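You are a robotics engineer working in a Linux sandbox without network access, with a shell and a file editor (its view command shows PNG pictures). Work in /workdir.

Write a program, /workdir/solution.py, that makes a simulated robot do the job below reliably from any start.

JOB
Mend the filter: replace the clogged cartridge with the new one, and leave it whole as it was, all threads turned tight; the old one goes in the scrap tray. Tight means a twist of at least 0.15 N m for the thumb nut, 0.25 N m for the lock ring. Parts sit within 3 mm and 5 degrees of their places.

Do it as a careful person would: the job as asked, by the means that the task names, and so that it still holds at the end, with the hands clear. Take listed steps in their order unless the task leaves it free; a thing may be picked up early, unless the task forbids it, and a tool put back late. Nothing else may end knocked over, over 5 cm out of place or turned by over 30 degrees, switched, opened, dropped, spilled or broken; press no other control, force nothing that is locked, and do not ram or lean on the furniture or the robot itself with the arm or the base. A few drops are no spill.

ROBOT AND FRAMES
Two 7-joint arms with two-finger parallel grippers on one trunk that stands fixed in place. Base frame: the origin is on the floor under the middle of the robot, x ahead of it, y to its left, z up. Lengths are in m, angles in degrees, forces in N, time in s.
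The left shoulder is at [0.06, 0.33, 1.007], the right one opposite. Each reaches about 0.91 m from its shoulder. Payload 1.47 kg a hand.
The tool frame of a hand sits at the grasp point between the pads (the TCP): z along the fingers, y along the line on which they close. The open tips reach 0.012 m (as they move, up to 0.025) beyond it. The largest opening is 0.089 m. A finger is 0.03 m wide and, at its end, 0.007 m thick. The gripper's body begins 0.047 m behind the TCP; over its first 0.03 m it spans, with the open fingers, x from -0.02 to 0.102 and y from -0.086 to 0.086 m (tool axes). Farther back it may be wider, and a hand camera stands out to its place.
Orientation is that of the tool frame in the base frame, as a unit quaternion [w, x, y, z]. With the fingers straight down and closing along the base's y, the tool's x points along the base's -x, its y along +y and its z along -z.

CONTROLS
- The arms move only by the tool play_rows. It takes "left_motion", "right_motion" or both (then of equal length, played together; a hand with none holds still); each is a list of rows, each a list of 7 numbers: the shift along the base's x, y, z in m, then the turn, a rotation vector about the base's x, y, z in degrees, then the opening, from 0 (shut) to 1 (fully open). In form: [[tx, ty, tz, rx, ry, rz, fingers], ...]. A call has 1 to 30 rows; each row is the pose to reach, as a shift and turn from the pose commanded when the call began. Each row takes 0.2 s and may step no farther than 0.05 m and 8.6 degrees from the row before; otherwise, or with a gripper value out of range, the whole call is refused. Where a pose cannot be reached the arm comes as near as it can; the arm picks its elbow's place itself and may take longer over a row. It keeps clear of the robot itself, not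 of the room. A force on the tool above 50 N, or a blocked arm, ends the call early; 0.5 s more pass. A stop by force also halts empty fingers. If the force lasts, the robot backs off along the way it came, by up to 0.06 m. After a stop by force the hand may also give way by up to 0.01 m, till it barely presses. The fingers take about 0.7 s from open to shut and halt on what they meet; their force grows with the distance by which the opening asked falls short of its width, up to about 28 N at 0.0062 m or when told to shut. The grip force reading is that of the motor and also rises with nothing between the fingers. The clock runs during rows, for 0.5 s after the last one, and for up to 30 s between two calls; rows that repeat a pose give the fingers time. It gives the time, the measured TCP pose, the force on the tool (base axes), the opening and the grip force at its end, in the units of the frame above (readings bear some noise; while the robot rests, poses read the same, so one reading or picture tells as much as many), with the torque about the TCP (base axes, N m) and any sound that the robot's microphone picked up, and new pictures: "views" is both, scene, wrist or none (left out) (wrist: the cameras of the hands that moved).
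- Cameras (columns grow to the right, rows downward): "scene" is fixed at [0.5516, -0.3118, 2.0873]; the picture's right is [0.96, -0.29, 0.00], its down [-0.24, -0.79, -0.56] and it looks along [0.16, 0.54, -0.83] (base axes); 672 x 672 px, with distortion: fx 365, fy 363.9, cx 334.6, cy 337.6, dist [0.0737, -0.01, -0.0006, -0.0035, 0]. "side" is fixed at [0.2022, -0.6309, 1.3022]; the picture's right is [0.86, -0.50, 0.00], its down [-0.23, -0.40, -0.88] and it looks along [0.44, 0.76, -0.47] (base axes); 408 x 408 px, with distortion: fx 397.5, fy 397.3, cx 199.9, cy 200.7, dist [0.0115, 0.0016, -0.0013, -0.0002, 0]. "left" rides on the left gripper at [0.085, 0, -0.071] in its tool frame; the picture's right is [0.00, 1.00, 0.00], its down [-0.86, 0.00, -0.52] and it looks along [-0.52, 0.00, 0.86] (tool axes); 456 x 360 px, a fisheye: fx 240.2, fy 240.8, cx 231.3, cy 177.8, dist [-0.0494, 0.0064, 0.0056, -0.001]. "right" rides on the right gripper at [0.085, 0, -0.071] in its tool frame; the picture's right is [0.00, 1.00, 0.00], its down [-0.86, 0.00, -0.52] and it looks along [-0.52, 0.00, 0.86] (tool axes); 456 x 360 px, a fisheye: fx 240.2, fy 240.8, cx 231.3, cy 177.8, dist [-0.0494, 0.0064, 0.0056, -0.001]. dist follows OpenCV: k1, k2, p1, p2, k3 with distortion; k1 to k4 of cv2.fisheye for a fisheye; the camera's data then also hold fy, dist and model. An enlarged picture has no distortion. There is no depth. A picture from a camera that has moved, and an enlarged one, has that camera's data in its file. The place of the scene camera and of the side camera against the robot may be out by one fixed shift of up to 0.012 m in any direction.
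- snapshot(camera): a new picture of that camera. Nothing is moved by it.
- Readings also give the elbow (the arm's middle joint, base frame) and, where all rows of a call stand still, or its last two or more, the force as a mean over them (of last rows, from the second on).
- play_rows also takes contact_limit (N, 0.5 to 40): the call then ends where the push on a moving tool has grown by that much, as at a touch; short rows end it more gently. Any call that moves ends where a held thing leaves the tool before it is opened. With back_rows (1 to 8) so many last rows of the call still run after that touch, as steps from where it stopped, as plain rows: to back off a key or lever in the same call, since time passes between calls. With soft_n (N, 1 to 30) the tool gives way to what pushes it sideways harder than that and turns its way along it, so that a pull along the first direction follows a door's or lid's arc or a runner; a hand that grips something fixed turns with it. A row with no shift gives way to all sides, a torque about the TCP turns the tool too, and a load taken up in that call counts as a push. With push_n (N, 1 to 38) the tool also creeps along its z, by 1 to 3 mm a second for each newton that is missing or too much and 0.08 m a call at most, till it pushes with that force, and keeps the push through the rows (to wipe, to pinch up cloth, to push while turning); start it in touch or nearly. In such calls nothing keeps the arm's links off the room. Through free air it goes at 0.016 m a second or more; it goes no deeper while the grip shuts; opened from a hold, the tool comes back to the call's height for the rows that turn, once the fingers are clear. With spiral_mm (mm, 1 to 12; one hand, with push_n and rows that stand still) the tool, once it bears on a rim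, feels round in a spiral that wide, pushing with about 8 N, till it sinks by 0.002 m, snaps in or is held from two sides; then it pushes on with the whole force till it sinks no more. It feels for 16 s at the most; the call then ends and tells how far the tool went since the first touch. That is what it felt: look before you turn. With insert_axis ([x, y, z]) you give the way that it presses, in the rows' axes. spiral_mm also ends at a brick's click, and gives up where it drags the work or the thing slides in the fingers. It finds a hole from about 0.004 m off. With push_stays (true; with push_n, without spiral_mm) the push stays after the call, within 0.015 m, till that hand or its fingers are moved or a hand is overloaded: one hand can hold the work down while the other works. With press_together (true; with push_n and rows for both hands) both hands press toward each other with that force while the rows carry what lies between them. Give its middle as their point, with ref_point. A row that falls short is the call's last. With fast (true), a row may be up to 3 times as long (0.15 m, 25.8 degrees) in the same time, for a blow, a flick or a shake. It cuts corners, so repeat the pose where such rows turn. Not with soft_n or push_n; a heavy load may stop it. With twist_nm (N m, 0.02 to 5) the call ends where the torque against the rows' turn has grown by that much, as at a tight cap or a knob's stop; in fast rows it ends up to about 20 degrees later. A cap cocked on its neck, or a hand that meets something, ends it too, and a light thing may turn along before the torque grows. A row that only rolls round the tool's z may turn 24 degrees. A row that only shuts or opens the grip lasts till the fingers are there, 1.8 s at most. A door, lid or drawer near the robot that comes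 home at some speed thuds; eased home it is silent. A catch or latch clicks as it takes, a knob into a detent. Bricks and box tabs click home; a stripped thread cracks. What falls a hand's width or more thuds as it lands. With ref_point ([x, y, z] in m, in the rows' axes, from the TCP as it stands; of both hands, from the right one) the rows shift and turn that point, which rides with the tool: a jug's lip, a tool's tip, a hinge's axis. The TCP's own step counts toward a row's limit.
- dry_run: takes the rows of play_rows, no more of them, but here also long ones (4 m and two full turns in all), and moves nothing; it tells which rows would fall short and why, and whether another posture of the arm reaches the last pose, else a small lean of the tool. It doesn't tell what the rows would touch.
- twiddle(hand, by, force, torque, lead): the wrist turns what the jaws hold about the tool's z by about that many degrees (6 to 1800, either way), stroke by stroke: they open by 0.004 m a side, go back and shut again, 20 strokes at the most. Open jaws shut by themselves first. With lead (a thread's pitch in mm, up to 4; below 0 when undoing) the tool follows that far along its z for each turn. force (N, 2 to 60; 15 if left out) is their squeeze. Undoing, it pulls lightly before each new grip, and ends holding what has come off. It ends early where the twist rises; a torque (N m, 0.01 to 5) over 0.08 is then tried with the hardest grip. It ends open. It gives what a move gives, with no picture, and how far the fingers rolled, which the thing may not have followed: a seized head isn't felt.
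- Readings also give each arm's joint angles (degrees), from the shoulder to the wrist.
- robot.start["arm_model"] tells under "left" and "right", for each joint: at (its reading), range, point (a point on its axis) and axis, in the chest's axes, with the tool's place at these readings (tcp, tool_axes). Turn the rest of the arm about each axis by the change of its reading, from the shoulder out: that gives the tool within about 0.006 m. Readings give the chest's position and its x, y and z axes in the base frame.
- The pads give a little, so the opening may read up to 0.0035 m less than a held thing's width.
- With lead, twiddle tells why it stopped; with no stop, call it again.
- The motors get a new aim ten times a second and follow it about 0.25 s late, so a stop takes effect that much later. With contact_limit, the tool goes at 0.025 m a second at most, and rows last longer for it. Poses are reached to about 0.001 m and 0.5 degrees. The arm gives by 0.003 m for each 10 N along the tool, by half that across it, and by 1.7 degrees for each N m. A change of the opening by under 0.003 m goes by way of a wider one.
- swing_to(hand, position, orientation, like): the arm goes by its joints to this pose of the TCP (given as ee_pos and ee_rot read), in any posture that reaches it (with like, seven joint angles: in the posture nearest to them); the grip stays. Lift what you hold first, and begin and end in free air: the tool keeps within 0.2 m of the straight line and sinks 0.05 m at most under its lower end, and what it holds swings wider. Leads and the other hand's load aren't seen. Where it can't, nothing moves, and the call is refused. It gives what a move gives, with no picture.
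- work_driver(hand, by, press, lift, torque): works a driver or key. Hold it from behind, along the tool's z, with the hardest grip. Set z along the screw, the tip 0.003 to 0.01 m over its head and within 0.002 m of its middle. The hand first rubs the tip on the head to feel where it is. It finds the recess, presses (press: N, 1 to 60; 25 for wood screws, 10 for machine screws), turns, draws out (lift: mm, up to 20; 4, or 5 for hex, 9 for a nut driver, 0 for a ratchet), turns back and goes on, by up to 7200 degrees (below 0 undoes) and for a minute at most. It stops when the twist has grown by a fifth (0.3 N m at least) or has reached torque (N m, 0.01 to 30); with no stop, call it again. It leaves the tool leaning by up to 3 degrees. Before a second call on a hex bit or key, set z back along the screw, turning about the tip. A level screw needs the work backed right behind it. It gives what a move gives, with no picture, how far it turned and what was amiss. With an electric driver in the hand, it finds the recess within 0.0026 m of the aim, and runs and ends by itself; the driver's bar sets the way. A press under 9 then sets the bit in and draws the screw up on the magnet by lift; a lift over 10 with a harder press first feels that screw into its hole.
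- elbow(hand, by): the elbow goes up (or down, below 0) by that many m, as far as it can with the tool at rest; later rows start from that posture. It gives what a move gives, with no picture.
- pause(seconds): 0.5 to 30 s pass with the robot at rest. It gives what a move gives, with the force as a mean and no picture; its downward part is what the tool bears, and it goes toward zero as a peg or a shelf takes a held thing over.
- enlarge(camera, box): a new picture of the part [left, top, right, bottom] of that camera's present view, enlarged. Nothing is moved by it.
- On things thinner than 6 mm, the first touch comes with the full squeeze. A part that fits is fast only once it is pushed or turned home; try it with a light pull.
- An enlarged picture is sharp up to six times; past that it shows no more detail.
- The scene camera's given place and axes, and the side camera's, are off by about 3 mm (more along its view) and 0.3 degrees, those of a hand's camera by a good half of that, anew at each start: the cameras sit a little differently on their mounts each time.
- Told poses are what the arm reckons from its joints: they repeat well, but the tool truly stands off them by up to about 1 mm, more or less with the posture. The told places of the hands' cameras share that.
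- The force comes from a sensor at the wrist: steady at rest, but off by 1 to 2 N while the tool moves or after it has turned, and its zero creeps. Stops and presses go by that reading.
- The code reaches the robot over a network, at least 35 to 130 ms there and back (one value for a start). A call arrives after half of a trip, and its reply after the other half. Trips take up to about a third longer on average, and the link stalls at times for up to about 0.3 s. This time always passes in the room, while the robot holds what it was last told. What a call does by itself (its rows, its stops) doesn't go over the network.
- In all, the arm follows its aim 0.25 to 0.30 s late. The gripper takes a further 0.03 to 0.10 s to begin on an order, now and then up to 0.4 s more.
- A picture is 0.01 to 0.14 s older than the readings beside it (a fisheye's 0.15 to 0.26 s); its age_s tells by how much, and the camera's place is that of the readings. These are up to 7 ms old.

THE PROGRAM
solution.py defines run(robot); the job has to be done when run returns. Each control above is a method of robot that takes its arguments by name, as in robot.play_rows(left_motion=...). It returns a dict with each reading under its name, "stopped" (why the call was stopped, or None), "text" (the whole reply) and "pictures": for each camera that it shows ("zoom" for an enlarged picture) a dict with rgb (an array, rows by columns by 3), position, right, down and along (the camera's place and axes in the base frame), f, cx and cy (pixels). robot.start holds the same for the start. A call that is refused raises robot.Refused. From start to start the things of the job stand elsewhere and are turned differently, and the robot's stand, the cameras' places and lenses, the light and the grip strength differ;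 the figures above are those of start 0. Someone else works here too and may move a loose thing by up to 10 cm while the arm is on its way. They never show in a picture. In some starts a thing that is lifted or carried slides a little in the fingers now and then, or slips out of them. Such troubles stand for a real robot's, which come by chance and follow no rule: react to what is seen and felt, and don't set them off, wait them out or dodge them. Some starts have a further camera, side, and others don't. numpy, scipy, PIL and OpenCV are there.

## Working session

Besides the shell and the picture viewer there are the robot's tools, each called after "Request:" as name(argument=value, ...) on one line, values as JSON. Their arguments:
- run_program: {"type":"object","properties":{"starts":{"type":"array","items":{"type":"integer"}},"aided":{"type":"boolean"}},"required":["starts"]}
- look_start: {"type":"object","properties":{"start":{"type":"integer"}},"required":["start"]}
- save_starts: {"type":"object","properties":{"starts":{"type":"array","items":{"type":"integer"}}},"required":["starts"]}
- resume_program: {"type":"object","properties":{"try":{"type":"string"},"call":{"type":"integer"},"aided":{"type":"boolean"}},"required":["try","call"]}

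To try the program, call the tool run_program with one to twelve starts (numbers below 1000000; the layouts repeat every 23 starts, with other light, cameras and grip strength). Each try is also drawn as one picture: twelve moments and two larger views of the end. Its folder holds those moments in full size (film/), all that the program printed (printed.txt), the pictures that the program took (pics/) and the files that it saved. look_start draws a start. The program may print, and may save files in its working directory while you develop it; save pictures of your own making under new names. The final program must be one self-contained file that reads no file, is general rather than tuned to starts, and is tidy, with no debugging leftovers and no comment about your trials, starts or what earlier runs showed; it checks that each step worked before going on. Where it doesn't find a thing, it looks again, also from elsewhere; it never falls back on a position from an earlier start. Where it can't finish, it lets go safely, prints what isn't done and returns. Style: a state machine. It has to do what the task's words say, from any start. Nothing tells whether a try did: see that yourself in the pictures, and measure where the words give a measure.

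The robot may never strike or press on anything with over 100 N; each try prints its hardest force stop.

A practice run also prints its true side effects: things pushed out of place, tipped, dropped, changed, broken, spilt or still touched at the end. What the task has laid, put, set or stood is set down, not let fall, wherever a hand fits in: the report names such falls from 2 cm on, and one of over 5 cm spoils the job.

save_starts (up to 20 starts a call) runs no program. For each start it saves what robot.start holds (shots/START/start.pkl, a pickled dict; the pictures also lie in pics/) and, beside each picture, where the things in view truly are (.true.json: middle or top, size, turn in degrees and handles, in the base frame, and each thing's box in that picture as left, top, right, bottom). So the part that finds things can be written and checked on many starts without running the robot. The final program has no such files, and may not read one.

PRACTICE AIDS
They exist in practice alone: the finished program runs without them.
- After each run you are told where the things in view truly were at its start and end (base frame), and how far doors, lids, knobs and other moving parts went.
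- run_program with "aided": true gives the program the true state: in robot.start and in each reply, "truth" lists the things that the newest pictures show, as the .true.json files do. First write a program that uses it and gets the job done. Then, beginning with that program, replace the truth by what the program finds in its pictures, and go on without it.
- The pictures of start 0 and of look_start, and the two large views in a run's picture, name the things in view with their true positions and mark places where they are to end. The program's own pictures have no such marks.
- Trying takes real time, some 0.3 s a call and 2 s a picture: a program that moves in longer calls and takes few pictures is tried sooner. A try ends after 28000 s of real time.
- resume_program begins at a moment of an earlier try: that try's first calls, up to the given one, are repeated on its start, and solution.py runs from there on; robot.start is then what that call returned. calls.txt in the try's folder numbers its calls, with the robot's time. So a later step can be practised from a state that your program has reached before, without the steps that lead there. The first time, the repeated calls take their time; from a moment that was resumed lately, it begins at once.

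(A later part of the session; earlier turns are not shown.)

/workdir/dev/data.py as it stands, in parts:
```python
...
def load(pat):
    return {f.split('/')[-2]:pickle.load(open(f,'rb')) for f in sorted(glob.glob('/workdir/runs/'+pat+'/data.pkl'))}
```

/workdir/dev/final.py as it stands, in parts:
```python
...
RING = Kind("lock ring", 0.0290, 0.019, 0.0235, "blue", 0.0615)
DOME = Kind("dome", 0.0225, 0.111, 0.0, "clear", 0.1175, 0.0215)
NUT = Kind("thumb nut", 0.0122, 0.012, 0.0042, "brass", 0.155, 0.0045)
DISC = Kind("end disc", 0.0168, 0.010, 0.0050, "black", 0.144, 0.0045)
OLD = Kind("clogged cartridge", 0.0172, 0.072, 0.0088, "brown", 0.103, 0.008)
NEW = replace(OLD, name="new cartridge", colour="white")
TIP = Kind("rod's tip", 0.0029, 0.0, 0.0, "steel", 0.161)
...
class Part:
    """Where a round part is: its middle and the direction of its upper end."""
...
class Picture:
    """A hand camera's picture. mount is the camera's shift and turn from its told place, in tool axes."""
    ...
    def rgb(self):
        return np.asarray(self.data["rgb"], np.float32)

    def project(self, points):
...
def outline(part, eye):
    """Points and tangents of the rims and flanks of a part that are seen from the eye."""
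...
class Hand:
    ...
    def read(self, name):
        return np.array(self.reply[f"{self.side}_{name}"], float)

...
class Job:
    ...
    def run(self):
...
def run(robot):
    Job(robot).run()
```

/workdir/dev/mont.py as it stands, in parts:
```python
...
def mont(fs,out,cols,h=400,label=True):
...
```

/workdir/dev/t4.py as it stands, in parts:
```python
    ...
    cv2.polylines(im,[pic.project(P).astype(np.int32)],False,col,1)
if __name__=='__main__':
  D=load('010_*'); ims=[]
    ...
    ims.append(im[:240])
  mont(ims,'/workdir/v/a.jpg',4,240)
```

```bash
    def thread_on(self, kind, rise=0.0, insist=False):
        """Take a standing part and lower it over the rod, to a rise over its seat. Tells whether it got there."""
        hand, bench = self.hand, self.bench
        self.pick(kind)
        load = hand.pose.to_room(hand.load)
        if load.tilt > UPRIGHT or (kind.flat and hand.pose.pitch < 85):
            self.lift()
            return False
        taken = self.measure_load(hand.look(load.centre, kind.radius + kind.length / 4 + 0.02), 0.0)
        hand.load = taken
        self.lift()
        seat, outward = bench.seated(kind), hand.outward(bench.axis)
        aside = (0.012 + (RING if kind is DOME else kind).radius) * direction(outward)
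        hover = self.over(pose_with(taken.centre, seat.centre - aside, outward, hand.pose.pitch))
        hand.move(*self.route(hover))
        picture = hand.look(bench.seated(TIP).centre - aside / 2 + 0.02 * UP, 0.035 + kind.length / 4)
        self.find_axis(picture)
        held = self.measure_load(picture, RING_HANG)
        slid = np.linalg.norm(held.centre - taken.centre) > (0.002 if kind.flat else 0.003)
        if (slid or held.score < 0.5 * taken.score) and not insist:
            return False
        goal = pose_with(held.centre, bench.seated(kind).centre + rise * UP, outward, hand.pose.pitch)
        hand.move(goal.at(hover.position[2]))
        if not hand.feel(goal.shifted(0.012 * UP)):
            hand.feel(goal.shifted(-0.001 * UP), force=5.0, stride=0.002)
        if hand.position[2] > goal.position[2] + 0.0035:
            hand.move(self.over(hand.pose), stride=0.02)
            return False
        return True

    def let_go_on_filter(self):
        kind = self.hand.load.kind
        self.hand.release(clear_opening(kind))
        self.bench.parts[kind] = self.bench.seated(kind)
        self.hand.move(self.over(self.hand.pose), stride=0.025)

    def dome_height(self):
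        """The height of the dome's top, felt with shut fingertips."""
        hand = self.hand
        pose = pose_with(FINGERTIP * UP, self.bench.seated(DOME).point(1), hand.outward(self.bench.axis), 90.0)
        hand.move(*self.route(pose.shifted(0.015 * UP)))
        hand.set_opening(0.0)
        if not hand.feel(pose.shifted(-0.012 * UP), force=3.0, stride=0.002):
            raise Setback("the dome is not where it was seen")
        height = hand.position[2] - FINGERTIP + 0.0005
        hand.move(pose.shifted(0.015 * UP))
        return height


# ---------------------------------------------------------------------------------------------
# Turning threads
# ---------------------------------------------------------------------------------------------

@dataclass(frozen=True)
class Thread:
    """A screwed part. needed is the twist that counts as tight, torque the twist that is aimed at."""
    kind: Kind
    lead: float
    turns: float
    needed: float
    torque: float
    pitch: float
    speed: float


NUT_THREAD = Thread(NUT, 0.00125, 6.0, 0.15, 0.32, 90.0, 22.0)
RING_THREAD = Thread(RING, 0.0025, 2.0, 0.25, 0.52, 10.0, 8.0)


class Wrench:
    """The hand on a screwed part, turning it stroke by stroke between two headings."""

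    def __init__(self, worker, thread, undone):
        self.worker, self.hand, self.thread, self.undone = worker, worker.hand, thread, undone
        outward = self.hand.outward(worker.bench.axis)
        self.low, self.high = outward - 135, outward + 135

    def pose(self, heading, undone=None):
        """The grip at that heading, with the part undone by so many degrees."""
        thread = self.thread
        rise = thread.lead * np.clip((self.undone if undone is None else undone) / 360, 0, thread.turns + 0.3)
        centre = self.worker.bench.seated(thread.kind).centre + rise * UP
        if thread.kind is RING:
            return pose_with(0.006 * UP, centre + 0.0065 * UP, heading, thread.pitch)
        return pose_with(PAD * UP, centre + thread.kind.hold * UP, heading, thread.pitch)

    def limit_to_free_side(self):
        """Narrow the strokes to where the hand, lying low, clears the things round the filter."""
        outward = self.hand.outward(self.worker.bench.axis)
        loose = [solid for solid in self.worker.bench.obstacles() if gap(solid.centre, self.worker.bench.axis) > 0.01]

        def is_free(heading):
            points = self.pose(heading).place(hand_shape(clear_opening(RING)))
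            return min(solid.distance(points).min() for solid in loose) > 0.012

        runs = [list(run) for free, run in groupby(outward + np.arange(-20, 61, 5), is_free) if free]
        widest = max(runs, key=len, default=[outward])
        self.low, self.high = widest[0], widest[-1]

    def limit_to_reach(self):
        """Narrow the strokes to what the arm reaches from its present posture."""
        while self.high > self.low and not self.hand.reaches([self.pose(self.low - 3)]):
            self.low += 5
        while self.high > self.low and not self.hand.reaches([self.pose(self.high + 3)]):
            self.high -= 5

    def swivel(self, heading, gripped, press=0.0, speed=None, **limits):
        """Turn the hand round the rod. Tells whether a limit ended it."""
        start, undone = self.hand.pose.heading, self.undone
        count = int(abs(heading - start) / (speed or self.thread.speed)) + 1
        poses = [self.pose(start + turn, undone + gripped * turn).shifted(-press * UP)
                 for turn in np.linspace(0, heading - start, count + 1)]
        stopped = self.hand.play([*poses, poses[-1]], **limits)
        self.undone += gripped * (self.hand.pose.heading - start)
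        return stopped

    def regrip(self, heading):
        kind = self.thread.kind
        self.hand.release(2 * kind.radius + (0.012 if kind is NUT else 0.02))
        self.swivel(heading, gripped=False)
        self.hand.set_opening(0.0)
        if abs(self.hand.width - 2 * kind.radius + 0.001) > 0.004:
            raise Setback(f"the fingers missed the {kind.name}")

    def comes_free(self):
        """Pull lightly, and go back."""
        hand, pose = self.hand, self.hand.pose
        before = hand.read("contact_force")[2]
        hand.move(pose.shifted(0.003 * UP))
        pull = hand.read("contact_force")[2]
        hand.move(pose)
        return pull > -3.0 and before - pull < 4.5

    def undo(self):
        """Ends with the free part in the fingers."""
        full = 360 * self.thread.turns
        while self.undone < 1.5 * full:
            self.regrip(self.low)
            if self.swivel(self.high, gripped=True, twist_nm=1.5):
                raise Setback(f"the {self.thread.kind.name} does not turn")
            if self.undone > full - 30 and self.comes_free():
                return
        raise Setback(f"the {self.thread.kind.name} does not come off")

    def twist(self):
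        return self.hand.read("wrist_torque")[2]

    def snug(self):
        """Turn on in small steps. Tells whether the twist got to its aim, or to where the fingers slip."""
        slipping = slack = 0
        while self.hand.pose.heading > self.low - 3 and slack < 4:
            self.swivel(self.hand.pose.heading - 2, gripped=True)
            slipping = slipping + 1 if self.twist() > 1.35 * self.thread.needed else 0
            slack = slack + 1 if self.twist() < 0.4 * self.thread.needed else 0
            if self.twist() > self.thread.torque or slipping > 10:
                return True
        return False

    def tighten(self):
        """Screw the part home; the first strokes press it on to the thread's start."""
        full = 360 * self.thread.turns
        while self.undone > -0.6 * full:
            if self.hand.opening > 0 or self.hand.pose.heading < self.low + 10:
                self.regrip(self.high)
            press = 0.0007 if self.undone > full - 300 else 0.0
            speed = self.thread.speed / (2 if self.undone < self.high - self.low + 40 else 1)
            if self.swivel(self.low, True, press, speed, twist_nm=0.7 * self.thread.needed + 0.03) and self.snug():
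                return
        raise Setback(f"the {self.thread.kind.name} does not get tight")


# ---------------------------------------------------------------------------------------------
# The job
# ---------------------------------------------------------------------------------------------

class State(Enum):
    SURVEY = auto()
    CALIBRATE = auto()
    UNDO_RING = auto()
    PARK_DOME = auto()
    UNDO_NUT = auto()
    PARK_NUT = auto()
    PARK_DISC = auto()
    SCRAP_OLD = auto()
    FIT_NEW = auto()
    FIT_DISC = auto()
    FIT_NUT = auto()
    TIGHTEN_NUT = auto()
    FIT_DOME = auto()
    TIGHTEN_RING = auto()
    CHECK = auto()
    DONE = auto()


class Job:
    """The state machine: each state is the method of its name and gives the next state."""

    MOST_VISITS = 10

    def __init__(self, robot):
        self.robot = robot
        self.hand, self.other_hand = Hand(robot, "left"), Hand(robot, "right")
        self.bench = self.worker = None
        self.visits = Counter()
        self.undone = {NUT: 0.0, RING: 0.0}

    def run(self):
        state = State.SURVEY
        while state is not State.DONE and self.visits[state] < self.MOST_VISITS:
            self.visits[state] += 1
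            try:
                state = getattr(self, state.name.lower())()
            except (Setback, self.robot.Refused) as setback:
                print(f"{state.name}: {setback}")
                self.recover()
        if state is State.DONE:
            print("The filter is mended.")
        else:
            print("Not done:", ", ".join(step.name for step in State if state.value <= step.value < State.DONE.value))

    def recover(self):
        """Empty the hand and bring it up clear of the work."""
        hand = self.hand
        try:
            if hand.load and hand.width < hand.load.kind.radius:
                kind = hand.load.kind
                if gap(hand.pose.to_room(hand.load).centre, self.bench.axis) < 0.01:
                    self.bench.parts[kind] = self.bench.seated(kind)
                hand.release(clear_opening(kind))
            if not hand.load and hand.opening == 0:
                hand.release(hand.width + 0.016)
            if self.worker:
                hand.move(self.worker.over(hand.pose), stride=0.02)
            if hand.load:
                self.worker.park()
        except (Setback, self.robot.Refused) as setback:
            print(f"While clearing the hand: {setback}")

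    def survey(self):
        other = self.other_hand
        other.move(replace(other.pose, position=RIGHT_REST))
        self.hand.swing(OVERVIEWS[(self.visits[State.SURVEY] - 1) % len(OVERVIEWS)], OVER_HAND)
        picture = self.hand.snapshot()
        bench = Bench(picture)
        if bench.tray is None:
            raise Setback("the tray is not in view")
        close = self.hand.look(at_height(bench.axis, bench.level + 0.1), 0.09)
        nut = locate([bench.seated(NUT)], close, 0.045)
        if nut.score * min(1.0, bench.colour_share(nut, close) / 0.3) < 0.3:
            raise Setback("the filter was not recognised")
        bench.axis = at_height(nut.centre, 0.0)
        bench.find_plate(picture)
        bench.parts = {kind: bench.seated(kind) for kind in (DOME, NUT, DISC, OLD)}
        self.bench, self.worker = bench, Worker(self.hand, bench)
        self.worker.search(NEW)
        return State.CALIBRATE

    def calibrate(self):
        """Feel the height of the work, and find the rod and the camera's true place from four sides."""
        hand, bench = self.hand, self.bench
        bench.level += self.worker.dome_height() - bench.seated(DOME).top
        pictures, tips = [], []
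        for swivel, pitch in ((0, 90), (110, 90), (-110, 90), (0, 60)):
            pose = Pose(bench.seated(DOME).point(1) + 0.035 * UP, hand.outward(bench.axis) + swivel, pitch)
            hand.move(pose, turn=22.0 if pitch == hand.pose.pitch else 8.0)
            picture = hand.look(bench.seated(NUT).centre, 0.028)
            nut = locate([bench.seated(NUT)], picture, 0.012)
            tip = locate([Part(TIP, nut.point(1), UP)], picture, 0.0016)
            if min(nut.score, tip.score) < 0.4:
                raise Setback("the rod's tip was not recognised")
            pictures.append(picture)
            tips.append(tip.centre)
        bench.axis = hand.calibrate(pictures, tips)
        bench.parts.update({kind: bench.seated(kind) for kind in (DOME, NUT, DISC, OLD)})
        return State.UNDO_RING

    def work_ring(self, action):
        """Bring the hand to the ring from the side, do the action, and go back to working from above."""
        hand, worker = self.hand, self.worker
        wrench = Wrench(worker, RING_THREAD, self.undone[RING])
        wrench.limit_to_free_side()
        grip = wrench.pose((wrench.low + wrench.high) / 2)
        aloft = grip.shifted(-0.1 * direction(grip.heading)).at(1.02)
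        hand.move(worker.over(hand.pose).at(1.03))
        hand.set_opening(0.078)
        hand.swing(aloft, FROM_THE_SIDE)
        try:
            hand.move(grip.at(0.97), grip.shifted(0.04 * UP), stride=0.025)
            if hand.feel(grip):
                raise Setback("something is in the way of the grip on the ring")
            wrench.limit_to_reach()
            if wrench.high - wrench.low < 20:
                raise Setback("there is no room to turn the ring")
            action(wrench)
        finally:
            self.undone[RING] = wrench.undone
            hand.release(0.078)
            hand.move(hand.pose.at(0.97), aloft, stride=0.025)
            hand.swing(Pose(at_height(self.bench.axis, 1.03) - 0.06 * AHEAD, hand.outward(self.bench.axis), 70.0),
                       OVER_HAND)

    def undo_ring(self):
        self.work_ring(Wrench.undo)
        return State.PARK_DOME

    def take_off(self, kind):
        """One move toward having the part stand on the mat. Tells whether it does."""
        if not self.hand.load:
            self.worker.pick(kind)
        self.worker.lift()
        self.worker.park()
        return kind in self.bench.parts and self.bench.parts[kind].tilt < UPRIGHT

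    def park_dome(self):
        return State.UNDO_NUT if self.take_off(DOME) else State.PARK_DOME

    def over_nut(self):
        """A wrench on the nut, with the fingers round it."""
        wrench = Wrench(self.worker, NUT_THREAD, self.undone[NUT])
        if not self.hand.load:
            grip = wrench.pose(self.hand.outward(self.bench.axis))
            self.hand.set_opening(clear_opening(NUT))
            self.hand.move(*self.worker.route(self.worker.over(grip)))
            self.worker.find_axis(self.hand.look(self.bench.seated(TIP).centre, 0.025))
            if self.hand.feel(wrench.pose(grip.heading)):
                raise Setback("something is in the way of the grip on the nut")
        return wrench

    def undo_nut(self):
        wrench = self.over_nut()
        try:
            wrench.undo()
        finally:
            self.undone[NUT] = wrench.undone
        self.hand.load = Part(NUT, (PAD + NUT.hold) * UP, -UP)
        del self.bench.parts[NUT]
        return State.PARK_NUT

    def park_nut(self):
        return State.PARK_DISC if self.take_off(NUT) else State.PARK_NUT

    def park_disc(self):
        return State.SCRAP_OLD if self.take_off(DISC) else State.PARK_DISC

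    def is_scrapped(self):
        old = self.bench.parts.get(OLD) or self.worker.search(OLD)
        return self.bench.tray.beside(old.centre) < -0.012 and old.centre[2] - old.depth < self.bench.level + 0.012

    def scrap_old(self):
        if self.is_scrapped():
            return State.FIT_NEW
        self.worker.pick(OLD)
        self.worker.lift()
        self.worker.scrap()
        return State.SCRAP_OLD

    def put_on(self, kind, state, rise=0.0):
        """One try at getting the part on to the rod; if it does not go, it is parked to be taken afresh."""
        if self.worker.thread_on(kind, rise, insist=self.visits[state] > 2):
            return True
        self.worker.park()
        return False

    def fit_new(self):
        if not self.put_on(NEW, State.FIT_NEW):
            return State.FIT_NEW
        self.worker.let_go_on_filter()
        return State.FIT_DISC

    def fit_disc(self):
        if not self.put_on(DISC, State.FIT_DISC):
            return State.FIT_DISC
        self.worker.let_go_on_filter()
        return State.FIT_NUT

    def fit_nut(self):
        if not self.put_on(NUT, State.FIT_NUT, NUT_THREAD.lead * NUT_THREAD.turns):
            return State.FIT_NUT
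        self.undone[NUT] = 360 * NUT_THREAD.turns
        return State.TIGHTEN_NUT

    def tighten_nut(self):
        wrench = self.over_nut()
        try:
            wrench.tighten()
        finally:
            self.undone[NUT] = wrench.undone
        self.hand.release(clear_opening(NUT))
        self.bench.parts[NUT] = self.bench.seated(NUT)
        return State.FIT_DOME

    def fit_dome(self):
        if not self.put_on(DOME, State.FIT_DOME):
            return State.FIT_DOME
        self.worker.let_go_on_filter()
        self.undone[RING] = 360 * RING_THREAD.turns
        return State.TIGHTEN_RING

    def tighten_ring(self):
        self.work_ring(Wrench.tighten)
        return State.CHECK

    def check(self):
        if abs(self.worker.dome_height() - self.bench.seated(DOME).top) > 0.0025:
            print("The dome does not sit as it did.")
        self.worker.overview()
        return State.DONE


def run(robot):
    Job(robot).run()
E
cat > harness.py <<'E'


# ---- development harness (not part of the final program) ----
import pickle as _pickle, time as _time, sys as _sys, traceback as _tb
np.set_printoptions(precision=4, suppress=True, linewidth=220)
_LOG = []
_FITS = []
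_CFG = dict(drop=None, stop=None)
def _log(*a):
    with open('log.txt', 'a') as f: print(*a, file=f)
class _Proxy:
    def __init__(s, robot):
        s._r = robot; s.start = robot.start; s.Refused = robot.Refused; s.n = 0; s.t = 0; s.truth = {}
    def __getattr__(s, name):
        f = getattr(s._r, name)
        def call(**k):
            fr = _sys._getframe(1); who = []
            while fr and len(who) < 7:
                if fr.f_code.co_name not in ('run', '_run', 'play', '<genexpr>', '<lambda>', 'wrapper'): who.append(fr.f_code.co_name)
                fr = fr.f_back
                if fr and fr.f_code.co_name == '_run': break
            try: r = f(**k)
            except s.Refused as e:
                _log('REFUSED', name, e, k); raise
            s.n += 1
            tag = f"{s.n:3d} {name[:5]} {'<'.join(who[:4])}"
            if r.get('truth'):
                s.truth = {t['name']: t for t in r['truth']}
            if 'left_ee_pos' in r:
                side = 'right' if 'right_motion' in k or k.get('hand') == 'right' else 'left'
                s.t = r['t']; R = Rotation.from_quat(np.roll(r[side + '_ee_rot'], -1)).as_matrix()
                extra = [l for l in r['text'].split('\n') if not l.startswith(('left_', 'right_', 't:', 'chest', 'left joints', 'right joints'))]
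                _log(f"{tag} t={r['t']} p={r[side+'_ee_pos']} h={wrap(heading_of(R[:,1])+90):.1f} a={np.degrees(np.arctan2(-R[2,2],R[2,0])):.1f} F={r[side+'_contact_force']} Tz={r[side+'_wrist_torque'][2]} w={r[side+'_gripper_width']} q={np.round(r[side+'_joint angles']).astype(int).tolist()}", *[e[:170] for e in extra])
            elif name == 'dry_run': _log(tag, r['text'][:200])
            else: _log(tag, k)
            return r
        return call
_NAMES = {'lock ring': 'lock ring', 'dome': 'filter dome', 'thumb nut': 'thumb nut', 'end disc': 'end disc', 'clogged cartridge': 'clogged cartridge', 'new cartridge': 'new cartridge', "rod's tip": 'filter head'}
_locate = locate
def locate(guesses, picture, reach):
    t0 = _time.time(); p = _locate(guesses, picture, reach); t = _P.truth.get(_NAMES[p.kind.name])
    err = '' if not t else f"true={t['centre']} tilt {t['tilt']} err={((p.centre-t['centre'])*1000).round(1)}"
    _log(f"      FIT#{len(_FITS)} {p.kind.name} c={p.centre} tilt={p.tilt:.0f} hd={heading_of(p.axis):.0f} score={p.score:.2f} moved={1000*gap(p.centre,guesses[0].centre):.1f} {err} {_time.time()-t0:.1f}s")
    _FITS.append(dict(n=_P.n, data=picture.data, tool=picture.tool_axes, mount=_J.hand.mount.copy(), guesses=[(g.kind.name, g.centre, g.axis) for g in guesses], reach=reach, found=(p.centre, p.axis, p.score), truth=dict(_P.truth), tone=_J.bench.tone if _J.bench else None))
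    return p
def _wrap_state(name):
    f = getattr(Job, name)
    def wrapper(self):
        _log('=====', name, 't', _P.t, 'call', _P.n)
        if _CFG['stop'] == name: raise KeyboardInterrupt
        try: return f(self)
        except Exception as e:
            _log('!!!!!', name, type(e).__name__, e); raise
    setattr(Job, name, wrapper)
for _s in State:
    if _s is not State.DONE: _wrap_state(_s.name.lower())
def _run(robot):
    global _P, _J
    t0 = _time.time(); _P = _Proxy(robot); _J = Job(_P)
    try: _J.run()
    except KeyboardInterrupt: pass
    except Exception: _log(_tb.format_exc()); print(_tb.format_exc()[-600:])
    finally:
        _pickle.dump(_FITS, open('fits.pkl', 'wb'))
        print('visits', {k.name: v for k, v in _J.visits.items() if v > 1 + (k is State.SCRAP_OLD)}, 'real', round(_time.time() - t0))
run = _run
E
cat > build.sh <<'E'
#!/bin/bash
# build.sh final | dev [extra.py]
cd /workdir/dev
cat p1_base.py p2_vision.py p3_bench.py p4_hand.py p5_job.py > final.py
if [ "$1" = final ]; then cp final.py ../solution.py; else cat final.py harness.py $2 > ../solution.py; fi
python3 -m py_compile ../solution.py && wc -l final.py
E
chmod +x build.sh; ./build.sh dev; python3 -m pyflakes final.py 2>&1 | head
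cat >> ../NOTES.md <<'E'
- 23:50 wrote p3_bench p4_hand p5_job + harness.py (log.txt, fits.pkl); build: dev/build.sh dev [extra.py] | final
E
```

```text
1424 final.py
python3.13: No module named pyflakes
```

Request:
run_program(starts=[22,21,3], aided=true)

```text
start 22: the program ran to its end; ended at 876 s after 558 calls; force stops 0; side effects: none; picture: runs/013_start22/film.png
truly, at the start (base frame, m): filter head middle [0.629, 0.237, 0.829], turned -68.0 degrees; new cartridge middle [0.666, 0.435, 0.785], turned -76.0 degrees; end disc middle [0.629, 0.237, 0.893], turned -68.0 degrees; filter dome middle [0.629, 0.237, 0.866], turned -68.0 degrees; thumb nut middle [0.629, 0.237, 0.904], turned -68.0 degrees; lock ring middle [0.629, 0.237, 0.81], turned -68.0 degrees; clogged cartridge middle [0.629, 0.237, 0.852], turned -68.0 degrees; filter scrap top [0.644, -0.106, 0.753], turned -90.0 degrees; scrap tray middle [0.644, -0.106, 0.764], turned -90.0 degrees
truly, at the end (base frame, m): filter head middle [0.63, 0.239, 0.829], turned -68.0 degrees; new cartridge middle [0.634, 0.241, 0.86], turned -96.0 degrees; end disc middle [0.686, 0.35, 0.754], turned -89.0 degrees; filter dome middle [0.64, 0.08, 0.804], turned -83.0 degrees; thumb nut middle [0.561, 0.379, 0.755], turned -137.0 degrees; lock ring middle [0.641, 0.08, 0.758], turned -7.0 degrees; clogged cartridge middle [0.641, -0.105, 0.789], turned -86.0 degrees; filter scrap top [0.644, -0.106, 0.753], turned -90.0 degrees; filter board middle [0.645, 0.134, 0.744], turned -90.0 degrees; filter leaflet middle [0.912, 0.065, 0.873], turned -90.0 degrees
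CALIBRATE: the rod's tip was not recognised
UNDO_RING: it found no way there; nothing moved
PARK_NUT: the thumb nut slipped out
FIT_DISC: the end disc slipped out
FIT_DISC: the end disc keeps eluding the hand
FIT_DISC: the end disc keeps eluding the hand
FIT_DISC: the end disc keeps eluding the hand
FIT_DISC: the end disc keeps eluding the hand
FIT_DISC: the end disc keeps eluding the hand
FIT_DISC: the end disc keeps eluding the hand
FIT_DISC: the end disc keeps eluding the hand
FIT_DISC: the end disc keeps eluding the hand
Not done: FIT_DISC, FIT_NUT, TIGHTEN_NUT, FIT_DOME, TIGHTEN_RING, CHECK
visits {'CALIBRATE': 2, 'UNDO_RING': 2, 'PARK_NUT': 4, 'FIT_DISC': 10} real 1583

start 21: the program ran to its end; ended at 465 s after 286 calls; force stops 0; side effects: none; picture: runs/013_start21/film.png
truly, at the start (base frame, m): filter head middle [0.719, 0.28, 0.829], turned -130.0 degrees; new cartridge middle [0.824, 0.408, 0.785], turned -100.0 degrees; end disc middle [0.719, 0.28, 0.893], turned -130.0 degrees; filter dome middle [0.719, 0.28, 0.866], turned -130.0 degrees; thumb nut middle [0.719, 0.28, 0.904], turned -130.0 degrees; lock ring middle [0.719, 0.28, 0.81], turned -130.0 degrees; clogged cartridge middle [0.719, 0.28, 0.852], turned -130.0 degrees; filter scrap top [0.671, 0.095, 0.753], turned 70.0 degrees
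truly, at the end (base frame, m): filter head middle [0.722, 0.283, 0.829], turned -128.0 degrees; new cartridge middle [0.825, 0.407, 0.785], turned -100.0 degrees; end disc middle [0.722, 0.283, 0.893], turned -128.0 degrees; filter dome middle [0.663, 0.4, 0.804], turned -121.0 degrees; thumb nut middle [0.722, 0.283, 0.911], turned -162.0 degrees; lock ring middle [0.664, 0.401, 0.758], turned -55.0 degrees; clogged cartridge middle [0.722, 0.283, 0.852], turned -128.0 degrees; filter scrap top [0.671, 0.094, 0.753], turned 70.0 degrees; filter board middle [0.714, 0.167, 0.744], turned -94.0 degrees; scrap tray middle [0.671, 0.094, 0.764], turned 70.0 degrees; filter leaflet middle [1.034, 0.196, 0.873], turned -79.0 degrees
CALIBRATE: the rod's tip was not recognised
CALIBRATE: the rod's tip was not recognised
CALIBRATE: the rod's tip was not recognised
CALIBRATE: the rod's tip was not recognised
CALIBRATE: the rod's tip was not recognised
CALIBRATE: the rod's tip was not recognised
PARK_NUT: the thumb nut does not come free
PARK_NUT: the thumb nut does not come free
PARK_NUT: the thumb nut does not come free
PARK_NUT: the thumb nut does not come free
PARK_NUT: the thumb nut does not come free
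PARK_NUT: the thumb nut does not come free
PARK_NUT: the thumb nut does not come free
PARK_NUT: the thumb nut does not come free
PARK_NUT: the thumb nut does not come free
PARK_NUT: the thumb nut does not come free
Not done: PARK_NUT, PARK_DISC, SCRAP_OLD, FIT_NEW, FIT_DISC, FIT_NUT, TIGHTEN_NUT, FIT_DOME, TIGHTEN_RING, CHECK
visits {'CALIBRATE': 7, 'PARK_NUT': 10} real 935

start 3: the program ran to its end; ended at 216 s after 148 calls; force stops 0; side effects: none; picture: runs/013_start3/film.png
truly, at the start (base frame, m): filter head middle [0.723, 0.149, 0.829], turned -51.0 degrees; new cartridge middle [0.668, 0.277, 0.785], turned -175.0 degrees; end disc middle [0.723, 0.149, 0.893], turned -51.0 degrees; filter dome middle [0.723, 0.149, 0.866], turned -51.0 degrees; thumb nut middle [0.723, 0.149, 0.904], turned -51.0 degrees; lock ring middle [0.723, 0.149, 0.81], turned -51.0 degrees; clogged cartridge middle [0.723, 0.149, 0.852], turned -51.0 degrees; filter scrap top [0.707, -0.202, 0.753], turned -88.0 degrees
truly, at the end (base frame, m): filter head middle [0.723, 0.149, 0.829], turned -51.0 degrees; new cartridge middle [0.668, 0.277, 0.785], turned -175.0 degrees; end disc middle [0.723, 0.149, 0.893], turned -51.0 degrees; filter dome middle [0.723, 0.149, 0.866], turned -51.0 degrees; thumb nut middle [0.723, 0.149, 0.904], turned -51.0 degrees; lock ring middle [0.723, 0.149, 0.81], turned -51.0 degrees; clogged cartridge middle [0.723, 0.149, 0.852], turned -51.0 degrees; filter scrap top [0.707, -0.202, 0.753], turned -88.0 degrees; filter board middle [0.699, 0.037, 0.744], turned -88.0 degrees; filter leaflet middle [0.982, 0.058, 0.873], turned -88.0 degrees; scrap tray middle [0.707, -0.202, 0.764], turned -88.0 degrees
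CALIBRATE: the rod's tip was not recognised
CALIBRATE: the rod's tip was not recognised
CALIBRATE: the rod's tip was not recognised
CALIBRATE: the rod's tip was not recognised
CALIBRATE: the rod's tip was not recognised
CALIBRATE: the rod's tip was not recognised
CALIBRATE: the rod's tip was not recognised
CALIBRATE: the rod's tip was not recognised
CALIBRATE: the rod's tip was not recognised
CALIBRATE: the rod's tip was not recognised
Not done: CALIBRATE, UNDO_RING, PARK_DOME, UNDO_NUT, PARK_NUT, PARK_DISC, SCRAP_OLD, FIT_NEW, FIT_DISC, FIT_NUT, TIGHTEN_NUT, FIT_DOME, TIGHTEN_RING, CHECK
visits {'CALIBRATE': 10} real 356
```

```bash
cd /workdir; sed -n 1,42p runs/013_start3/log.txt | cut -c1-230; cat > dev/showfit.py <<'E'
# showfit.py RUN cols h i j k ...   draws fits
import sys,pickle
exec(open('/workdir/dev/final.py').read())
sys.path.insert(0,'/workdir/dev'); from mont import mont
KINDS={k.name:k for k in (RING,DOME,NUT,DISC,OLD,NEW,TIP)}
def pic_of(f): return Picture(f['data'],f['tool'],f['mount'])
def draw(pic,parts,col=(0,255,0),text=''):
    im=pic.rgb[...,::-1].astype(np.uint8).copy()
    for part in parts:
        for u,v in pic.project(outline(part,pic.origin)[0]): cv2.circle(im,(int(u*4+.5),int(v*4+.5)),3,col,-1,shift=2)
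    cv2.putText(im,text,(3,14),0,0.45,(0,255,255),1)
    return im
def fits(run): return pickle.load(open(f'/workdir/runs/{run}/fits.pkl','rb'))
if __name__=='__main__':
    ims=[]
    for a in sys.argv[3:]:
        if '_' in a: F=fits(a); run=a; continue
        f=F[int(a)]; p=Part(KINDS[f['guesses'][0][0]],*f['found']); ims.append(draw(pic_of(f),[p],text=f"{run[-5:]}#{a} {p.kind.name} {p.score:.2f}"))
    mont(ims,'/workdir/v/a.jpg',int(sys.argv[1]),int(sys.argv[2]))
E
```

```text
===== survey t 0 call 0
  1 play_ move<survey t=2.8 p=[0.2998, -0.4201, 1.1501] h=-180.0 a=90.0 F=[0.2, 0.2, 0.3] Tz=-0.01 w=0.0888 q=[48, -55, -31, 118, -27, 111, -161]
  2 swing swing<survey t=7.0 p=[0.53, 0.1796, 1.1196] h=-0.2 a=60.0 F=[0.5, -2.8, -0.8] Tz=0.23 w=0.0888 q=[31, -18, -8, 121, -18, 50, 31]
  3 snaps snapshot<survey {'camera': 'left'}
  4 enlar look<survey {'camera': 'left', 'box': [193, 38, 301, 146]}
      FIT#0 thumb nut c=[0.7212 0.149  0.904 ] tilt=0 hd=0 score=0.63 moved=21.5 true=[0.723, 0.149, 0.904] tilt 0 err=[-1.8 -0.   0. ] 0.3s
  5 play_ move<overview<search<survey t=9.7 p=[0.5298, 0.1796, 1.0295] h=-0.3 a=60.0 F=[0.3, -2.5, -0.6] Tz=0.21 w=0.0888 q=[29, -16, -8, 133, -22, 36, 35]
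  6 swing swing<overview<search<survey t=10.8 p=[0.5302, 0.1795, 1.1198] h=0.2 a=60.0 F=[0.3, -2.3, -0.9] Tz=0.18 w=0.0888 q=[30, -18, -7, 121, -18, 50, 31]
  7 snaps snapshot<overview<search<survey {'camera': 'left'}
  8 enlar look<search<survey {'camera': 'left', 'box': [133, 74, 215, 156]}
      FIT#1 new cartridge c=[0.667  0.2776 0.785 ] tilt=0 hd=0 score=0.76 moved=15.9 true=[0.668, 0.277, 0.785] tilt 0 err=[-1.   0.6  0. ] 2.7s
===== calibrate t 10.8 call 8
  9 play_ move<dome_height<calibrate t=17.4 p=[0.721, 0.1486, 0.9621] h=-15.5 a=89.9 F=[-0.4, -1.9, -0.8] Tz=0.03 w=0.0888 q=[19, 52, -9, 41, 7, 88, -2]
 10 play_ set_opening<dome_height<calibrate t=18.7 p=[0.7209, 0.1496, 0.9622] h=-15.5 a=89.8 F=[-0.4, -2.0, -0.8] Tz=0.03 w=0.0 q=[19, 52, -9, 41, 7, 88, -3]
 11 play_ move<feel<dome_height<calibrate t=21.5 p=[0.7208, 0.149, 0.9464] h=-15.5 a=89.9 F=[0.0, -0.2, 0.6] Tz=0.0 w=0.0 q=[19, 51, -9, 45, 7, 84, -3] stopped in row 11 (left hand): the force on the tool changed by as much as was
 12 play_ move<dome_height<calibrate t=22.5 p=[0.7211, 0.1486, 0.9624] h=-14.9 a=90.2 F=[0.1, 0.2, 0.0] Tz=0.0 w=0.0 q=[18, 54, -9, 37, 7, 90, -2]
 13 play_ move<calibrate t=23.4 p=[0.7216, 0.1486, 0.9565] h=-15.1 a=90.5 F=[0.4, -0.1, 0.2] Tz=0.01 w=0.0 q=[19, 54, -9, 39, 7, 88, -2]
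 14 enlar look<calibrate {'camera': 'left', 'box': [186, 148, 274, 236]}
      FIT#2 thumb nut c=[0.7216 0.1477 0.9039] tilt=0 hd=0 score=0.68 moved=1.4 true=[0.723, 0.149, 0.904] tilt 0 err=[-1.4 -1.3 -0.1] 0.1s
      FIT#3 rod's tip c=[0.7215 0.1476 0.9099] tilt=0 hd=0 score=0.95 moved=0.1 true=[0.723, 0.149, 0.829] tilt 0 err=[-1.5 -1.4 80.9] 0.0s
 15 play_ move<calibrate t=25.6 p=[0.7218, 0.1496, 0.9569] h=94.9 a=90.0 F=[0.2, 1.0, 0.6] Tz=0.0 w=0.0 q=[24, 53, -23, 41, 18, 88, 104]
 16 enlar look<calibrate {'camera': 'left', 'box': [185, 149, 273, 237]}
      FIT#4 thumb nut c=[0.7222 0.1491 0.9039] tilt=0 hd=0 score=0.63 moved=1.1 true=[0.723, 0.149, 0.904] tilt 0 err=[-0.8  0.1 -0.1] 0.1s
      FIT#5 rod's tip c=[0.7222 0.1485 0.9099] tilt=0 hd=0 score=0.94 moved=0.6 true=[0.723, 0.149, 0.829] tilt 0 err=[-0.8 -0.5 80.9] 0.0s
 17 play_ move<calibrate t=28.8 p=[0.7215, 0.1486, 0.9569] h=-125.2 a=90.0 F=[0.3, 1.1, 0.6] Tz=-0.01 w=0.0 q=[11, 52, 10, 42, -8, 86, -107]
 18 enlar look<calibrate {'camera': 'left', 'box': [187, 148, 275, 236]}
      FIT#6 thumb nut c=[0.7223 0.1491 0.9039] tilt=0 hd=0 score=0.65 moved=1.1 true=[0.723, 0.149, 0.904] tilt 0 err=[-0.7  0.1 -0.1] 0.1s
      FIT#7 rod's tip c=[0.7224 0.1494 0.9099] tilt=0 hd=0 score=0.95 moved=0.3 true=[0.723, 0.149, 0.829] tilt 0 err=[-0.6  0.4 80.9] 0.0s
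 19 play_ move<calibrate t=32.8 p=[0.721, 0.1485, 0.9571] h=-15.5 a=60.0 F=[0.9, -0.5, 0.0] Tz=0.02 w=0.0 q=[24, 24, -10, 99, 9, 28, -6]
 20 enlar look<calibrate {'camera': 'left', 'box': [188, 189, 270, 271]}
      FIT#8 thumb nut c=[0.7306 0.143  0.9039] tilt=0 hd=0 score=0.38 moved=11.2 true=[0.723, 0.149, 0.904] tilt 0 err=[ 7.6 -6.  -0.1] 0.1s
      FIT#9 rod's tip c=[0.7284 0.1445 0.9099] tilt=0 hd=0 score=0.35 moved=2.7 true=[0.723, 0.149, 0.829] tilt 0 err=[ 5.4 -4.5 80.9] 0.0s
!!!!! calibrate Setback the rod's tip was not recognised
 21 play_ set_opening<release<recover t=34.4 p=[0.7215, 0.1495, 0.9565] h=-15.1 a=60.0 F=[0.9, -0.4, -0.1] Tz=0.01 w=0.016 q=[25, 24, -11, 99, 8, 27, -5]
 22 play_ move<recover t=35.3 p=[0.7214, 0.1494, 0.9627] h=-15.1 a=60.0 F=[0.9, -0.7, 0.0] Tz=0.03 w=0.016 q=[25, 24, -11, 98, 8, 28, -5]
===== calibrate t 35.3 call 22
 23 play_ move<dome_height<calibrate t=37.7 p=[0.7215, 0.1489, 0.962] h=-15.3 a=90.0 F=[0.1, 0.1, 0.2] Tz=0.0 w=0.016 q=[19, 53, -9, 39, 8, 88, -2]
 24 play_ set_opening<dome_height<calibrate t=39.1 p=[0.7215, 0.1489, 0.962] h=-15.3 a=90.0 F=[0.1, 0.1, 0.2] Tz=0.01 w=0.0 q=[19, 53, -9, 39, 8, 88, -2]
 25 play_ move<feel<dome_height<calibrate t=41.8 p=[0.721, 0.1486, 0.9463] h=-15.3 a=90.0 F=[-0.2, -0.1, 0.7] Tz=0.0 w=0.0 q=[19, 51, -9, 45, 7, 84, -3] stopped in row 11 (left hand): the force on the tool changed by as much as wa
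 26 play_ move<dome_height<calibrate t=42.8 p=[0.7208, 0.1487, 0.9619] h=-15.4 a=90.0 F=[-0.1, -0.2, 0.0] Tz=-0.01 w=0.0 q=[19, 52, -9, 40, 7, 88, -2]
 27 play_ move<calibrate t=43.8 p=[0.7207, 0.1491, 0.9574] h=-15.4 a=90.0 F=[0.0, -0.2, 0.1] Tz=0.0 w=0.0 q=[19, 52, -9, 42, 7, 87, -2]
 28 enlar look<calibrate {'camera': 'left', 'box': [187, 147, 275, 235]}
```

```bash
cd /workdir; L=runs/013_start21/log.txt; grep -n "=====" $L | head -14 | tr '\n' ' '; echo; awk '/===== undo_ring/,/===== park_dome/' $L | cut -c1-200 | (head -22; echo ...; tail -14); awk '/===== undo_nut/,/===== park_nut/' $L | cut -c1-200 | (head -9; echo ...; tail -9);  awk '/===== park_nut/,0' $L | cut -c1-200 | head -5
```

```text
1:===== survey t 0 call 0 12:===== calibrate t 10.2 call 8 36:===== calibrate t 34.7 call 22 60:===== calibrate t 55.2 call 36 84:===== calibrate t 74.7 call 50 108:===== calibrate t 94.4 call 64 132:===== calibrate t 113.9 call 78 156:===== calibrate t 133.4 call 92 177:===== undo_ring t 150.7 call 104 244:===== park_dome t 277.3 call 170 258:===== undo_nut t 298.1 call 182 298:===== park_nut t 384.1 call 220 303:===== park_nut t 387.6 call 223 312:===== park_nut t 399.5 call 230 
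===== undo_ring t 150.7 call 104
105 play_ move<work_ring<undo_ring t=152.4 p=[0.7204, 0.2755, 1.0295] h=-4.4 a=60.2 F=[-0.2, -0.7, 0.7] Tz=0.04 w=0.0 q=[14, 16, -10, 98, 5, 36, -3]
106 play_ set_opening<work_ring<undo_ring t=153.7 p=[0.7211, 0.2749, 1.0297] h=-4.4 a=60.2 F=[-0.2, -1.0, 0.6] Tz=0.06 w=0.078 q=[14, 16, -10, 98, 5, 36, -3]
107 swing swing<work_ring<undo_ring t=157.3 p=[0.6139, 0.2702, 1.0198] h=5.9 a=9.8 F=[-0.7, -2.5, 1.0] Tz=0.32 w=0.078 q=[86, 70, -96, 147, -18, -54, 81]
108 play_ move<work_ring<undo_ring t=160.2 p=[0.7137, 0.2803, 0.8576] h=5.9 a=9.8 F=[-0.4, -2.5, 1.2] Tz=0.35 w=0.078 q=[66, 92, -73, 123, 9, -52, 82]
109 play_ move<feel<work_ring<undo_ring t=162.8 p=[0.7144, 0.2795, 0.8181] h=5.9 a=10.0 F=[-0.3, 0.1, -0.2] Tz=-0.03 w=0.078 q=[65, 98, -70, 120, 15, -51, 82]
110 dry_r reaches<limit_to_reach<work_ring<undo_ring every row is in reach
111 dry_r reaches<limit_to_reach<work_ring<undo_ring every row is in reach
112 play_ set_opening<release<regrip<undo t=163.7 p=[0.7144, 0.2796, 0.8182] h=5.9 a=10.0 F=[-0.1, 0.2, -0.3] Tz=-0.04 w=0.078 q=[65, 98, -70, 120, 15, -51, 82]
113 play_ swivel<regrip<undo<work_ring t=165.5 p=[0.7143, 0.2831, 0.8182] h=-24.2 a=10.1 F=[-0.5, -0.4, 0.1] Tz=0.06 w=0.078 q=[40, 102, -76, 102, 6, -87, 80]
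114 play_ set_opening<regrip<undo<work_ring t=166.8 p=[0.7137, 0.2826, 0.8182] h=-24.4 a=10.0 F=[-2.0, -1.9, -0.1] Tz=0.2 w=0.0581 q=[40, 102, -76, 102, 6, -87, 80]
115 play_ swivel<undo<work_ring<undo_ring t=169.3 p=[0.7149, 0.2766, 0.8186] h=35.6 a=10.0 F=[-1.1, -2.0, -0.8] Tz=-0.09 w=0.0581 q=[80, 103, -74, 112, 31, 0, 78]
116 play_ set_opening<release<regrip<undo t=170.1 p=[0.7146, 0.2774, 0.8187] h=35.7 a=10.0 F=[0.0, 0.5, -0.8] Tz=-0.04 w=0.0783 q=[80, 102, -74, 112, 31, 0, 77]
117 play_ swivel<regrip<undo<work_ring t=172.7 p=[0.714, 0.2831, 0.818] h=-24.4 a=9.9 F=[-0.6, 0.2, -0.2] Tz=0.01 w=0.0783 q=[40, 101, -75, 101, 5, -87, 78]
118 play_ set_opening<regrip<undo<work_ring t=175.2 p=[0.714, 0.2828, 0.818] h=-24.4 a=9.9 F=[-0.4, 0.0, 0.1] Tz=-0.01 w=0.0589 q=[40, 101, -75, 102, 5, -87, 78]
119 play_ swivel<undo<work_ring<undo_ring t=177.8 p=[0.7156, 0.277, 0.8181] h=35.4 a=10.2 F=[2.1, 0.5, -3.0] Tz=0.01 w=0.0589 q=[80, 103, -73, 112, 33, 0, 75]
120 play_ set_opening<release<regrip<undo t=179.7 p=[0.7155, 0.2769, 0.8193] h=35.4 a=10.2 F=[0.0, 0.7, -1.1] Tz=-0.05 w=0.078 q=[80, 103, -73, 112, 33, 0, 75]
121 play_ swivel<regrip<undo<work_ring t=182.3 p=[0.7146, 0.2836, 0.8188] h=-24.2 a=10.1 F=[0.0, -0.4, 0.0] Tz=0.05 w=0.078 q=[40, 99, -73, 102, 3, -87, 76]
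122 play_ set_opening<regrip<undo<work_ring t=184.0 p=[0.7146, 0.2835, 0.8187] h=-24.2 a=10.1 F=[2.0, 1.6, 0.0] Tz=-0.01 w=0.0581 q=[40, 99, -73, 102, 3, -87, 76]
123 play_ swivel<undo<work_ring<undo_ring t=186.6 p=[0.7155, 0.2769, 0.8188] h=35.6 a=10.0 F=[2.3, 0.9, -0.1] Tz=-0.05 w=0.0581 q=[80, 104, -74, 111, 38, 1, 72]
124 play_ set_opening<release<regrip<undo t=187.8 p=[0.7155, 0.2771, 0.8188] h=35.6 a=10.0 F=[0.1, 0.7, -1.3] Tz=-0.06 w=0.0783 q=[80, 104, -74, 111, 38, 1, 72]
125 play_ swivel<regrip<undo<work_ring t=190.3 p=[0.7141, 0.2829, 0.8193] h=-24.3 a=9.8 F=[0.1, -0.1, 0.3] Tz=0.01 w=0.0783 q=[39, 97, -71, 102, 2, -87, 73]
...
158 play_ set_opening<regrip<undo<work_ring t=255.5 p=[0.7142, 0.2882, 0.823] h=-23.9 a=10.0 F=[1.7, 6.8, 0.3] Tz=0.09 w=0.0583 q=[30, 81, -54, 102, -12, -86, 53]
159 play_ swivel<undo<work_ring<undo_ring t=258.2 p=[0.7161, 0.2792, 0.8234] h=35.8 a=10.3 F=[4.3, 3.6, -0.9] Tz=-0.06 w=0.0581 q=[82, 113, -77, 107, 68, 9, 49]
160 play_ move<comes_free<undo<work_ring t=259.2 p=[0.7161, 0.2792, 0.8234] h=35.7 a=10.3 F=[5.1, 3.4, -4.9] Tz=-0.06 w=0.0581 q=[82, 112, -76, 107, 66, 8, 50]
161 play_ move<comes_free<undo<work_ring t=260.1 p=[0.716, 0.2792, 0.8234] h=35.7 a=10.3 F=[5.2, 3.5, -0.3] Tz=-0.06 w=0.0581 q=[81, 111, -76, 108, 64, 7, 52]
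162 play_ set_opening<release<regrip<undo t=261.6 p=[0.716, 0.2792, 0.8233] h=35.5 a=10.3 F=[0.2, 0.6, -1.2] Tz=-0.04 w=0.078 q=[81, 111, -76, 108, 64, 6, 52]
163 play_ swivel<regrip<undo<work_ring t=264.1 p=[0.7138, 0.2816, 0.8231] h=-24.4 a=10.1 F=[-0.1, -0.4, 0.6] Tz=0.05 w=0.078 q=[32, 82, -56, 102, -10, -86, 55]
164 play_ set_opening<regrip<undo<work_ring t=265.4 p=[0.7142, 0.2882, 0.8235] h=-23.5 a=10.1 F=[1.3, 6.8, 0.2] Tz=0.07 w=0.0589 q=[32, 82, -56, 103, -10, -86, 55]
165 play_ swivel<undo<work_ring<undo_ring t=268.1 p=[0.7149, 0.2779, 0.8234] h=35.7 a=10.0 F=[1.5, 3.6, -0.8] Tz=-0.07 w=0.0589 q=[83, 116, -78, 107, 70, 11, 49]
166 play_ move<comes_free<undo<work_ring t=269.1 p=[0.7146, 0.2776, 0.8263] h=35.7 a=10.0 F=[1.7, 3.0, -1.6] Tz=-0.08 w=0.0589 q=[82, 114, -77, 108, 68, 9, 49]
167 play_ move<comes_free<undo<work_ring t=270.1 p=[0.7149, 0.2777, 0.8239] h=35.8 a=10.1 F=[0.3, 3.1, -0.9] Tz=0.0 w=0.0589 q=[82, 113, -77, 108, 66, 9, 51]
168 play_ set_opening<release<work_ring<undo_ring t=271.0 p=[0.7147, 0.2761, 0.8235] h=35.7 a=10.0 F=[-0.1, 0.7, -1.1] Tz=-0.07 w=0.078 q=[82, 113, -77, 108, 66, 9, 51]
169 play_ move<work_ring<undo_ring t=274.2 p=[0.6144, 0.2694, 1.0197] h=5.7 a=9.8 F=[0.0, 0.3, -0.5] Tz=-0.04 w=0.078 q=[76, 27, -65, 148, 16, -54, 18]
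170 swing swing<work_ring<undo_ring t=277.3 p=[0.6594, 0.2806, 1.0305] h=-4.3 a=69.8 F=[0.3, 2.4, -0.7] Tz=-0.1 w=0.078 q=[4, 9, 1, 102, -1, 48, 1]
===== park_dome t 277.3 call 170
===== undo_nut t 298.1 call 182
183 play_ set_opening<over_nut<undo_nut t=299.5 p=[0.6535, 0.3993, 0.8971] h=6.7 a=69.9 F=[0.2, 0.1, -0.1] Tz=0.0 w=0.0405 q=[-3, 17, -3, 115, 2, 28, -1]
184 play_ move<over_nut<undo_nut t=302.1 p=[0.7192, 0.2805, 0.9586] h=-4.4 a=89.9 F=[0.4, 0.7, -0.6] Tz=0.01 w=0.0405 q=[4, 42, 1, 59, -1, 79, 0]
185 enlar look<over_nut<undo_nut {'camera': 'left', 'box': [196, 156, 268, 228]}
      FIT#59 rod's tip c=[0.7214 0.2823 0.91  ] tilt=0 hd=0 score=0.61 moved=2.4 true=[0.723, 0.284, 0.829] tilt 0 err=[-1.6 -1.7 81. ] 0.1s
186 play_ move<feel<over_nut<undo_nut t=304.4 p=[0.721, 0.2825, 0.9253] h=-4.4 a=89.9 F=[0.0, 0.1, -0.1] Tz=-0.01 w=0.0405 q=[4, 42, 1, 64, -1, 74, 0]
187 play_ set_opening<release<regrip<undo t=305.7 p=[0.7217, 0.282, 0.9252] h=-4.2 a=90.2 F=[0.1, 0.2, 0.0] Tz=0.0 w=0.0365 q=[3, 43, 1, 62, -1, 75, 0]
188 play_ swivel<regrip<undo<undo_nut t=308.1 p=[0.7215, 0.2823, 0.9253] h=-139.1 a=90.0 F=[0.7, -2.8, -3.5] Tz=-0.01 w=0.0365 q=[-10, 44, 24, 63, -17, 76, -127]
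189 play_ set_opening<regrip<undo<undo_nut t=309.1 p=[0.721, 0.2826, 0.9255] h=-139.1 a=90.0 F=[-0.6, -1.7, -3.1] Tz=-0.02 w=0.0243 q=[-10, 44, 24, 63, -17, 76, -127]
...
213 play_ set_opening<regrip<undo<undo_nut t=368.3 p=[0.7198, 0.2825, 0.9307] h=-139.3 a=90.3 F=[-6.5, 3.2, 1.3] Tz=0.0 w=0.0232 q=[-10, 44, 24, 63, -17, 76, -127]
214 play_ swivel<undo<undo_nut t=371.9 p=[0.7208, 0.2859, 0.9323] h=130.9 a=89.4 F=[-3.2, 7.5, 1.1] Tz=-0.01 w=0.0232 q=[16, 44, -22, 61, 15, 77, 128]
215 play_ set_opening<release<regrip<undo t=373.7 p=[0.7203, 0.2863, 0.9319] h=130.9 a=89.4 F=[0.1, 0.3, 0.3] Tz=0.0 w=0.0365 q=[16, 44, -22, 62, 15, 77, 128]
216 play_ swivel<regrip<undo<undo_nut t=377.3 p=[0.7222, 0.2787, 0.9319] h=-139.6 a=90.5 F=[0.2, 0.0, 0.2] Tz=0.0 w=0.0365 q=[-9, 44, 24, 62, -17, 76, -127]
217 play_ set_opening<regrip<undo<undo_nut t=378.6 p=[0.7201, 0.2823, 0.9316] h=-139.3 a=90.4 F=[-4.7, 3.3, 1.4] Tz=0.0 w=0.0232 q=[-9, 44, 24, 63, -17, 77, -127]
218 play_ swivel<undo<undo_nut t=382.1 p=[0.7204, 0.2858, 0.9328] h=131.0 a=89.8 F=[-3.9, 7.2, 1.3] Tz=-0.01 w=0.0232 q=[16, 44, -22, 62, 15, 77, 128]
219 play_ move<comes_free<undo<undo_nut t=383.1 p=[0.7206, 0.2856, 0.9329] h=131.0 a=89.7 F=[-2.2, 7.1, -2.7] Tz=-0.01 w=0.0232 q=[16, 44, -22, 62, 15, 77, 128]
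220 play_ move<comes_free<undo<undo_nut t=384.1 p=[0.7204, 0.2857, 0.9328] h=131.0 a=89.8 F=[-3.2, 7.2, 1.1] Tz=-0.01 w=0.0232 q=[16, 44, -22, 62, 15, 77, 128]
===== park_nut t 384.1 call 220
===== park_nut t 384.1 call 220
221 play_ move<feel<lift<take_off t=385.4 p=[0.7204, 0.2856, 0.9328] h=131.1 a=89.5 F=[-2.1, 1.0, -0.2] Tz=0.0 w=0.0232 q=[16, 44, -22, 61, 15, 78, 128] stopped in row 4 (left hand): the force on the 
222 play_ set_opening<release<lift<take_off t=386.4 p=[0.7207, 0.285, 0.9331] h=131.1 a=89.5 F=[-0.1, 0.0, -0.2] Tz=0.0 w=0.0405 q=[16, 44, -22, 61, 15, 78, 128]
!!!!! park_nut Setback the thumb nut does not come free
223 play_ move<recover t=387.6 p=[0.7204, 0.2856, 0.9592] h=131.1 a=89.5 F=[0.0, 0.0, -0.3] Tz=0.0 w=0.0405 q=[16, 44, -22, 57, 15, 82, 128]
```

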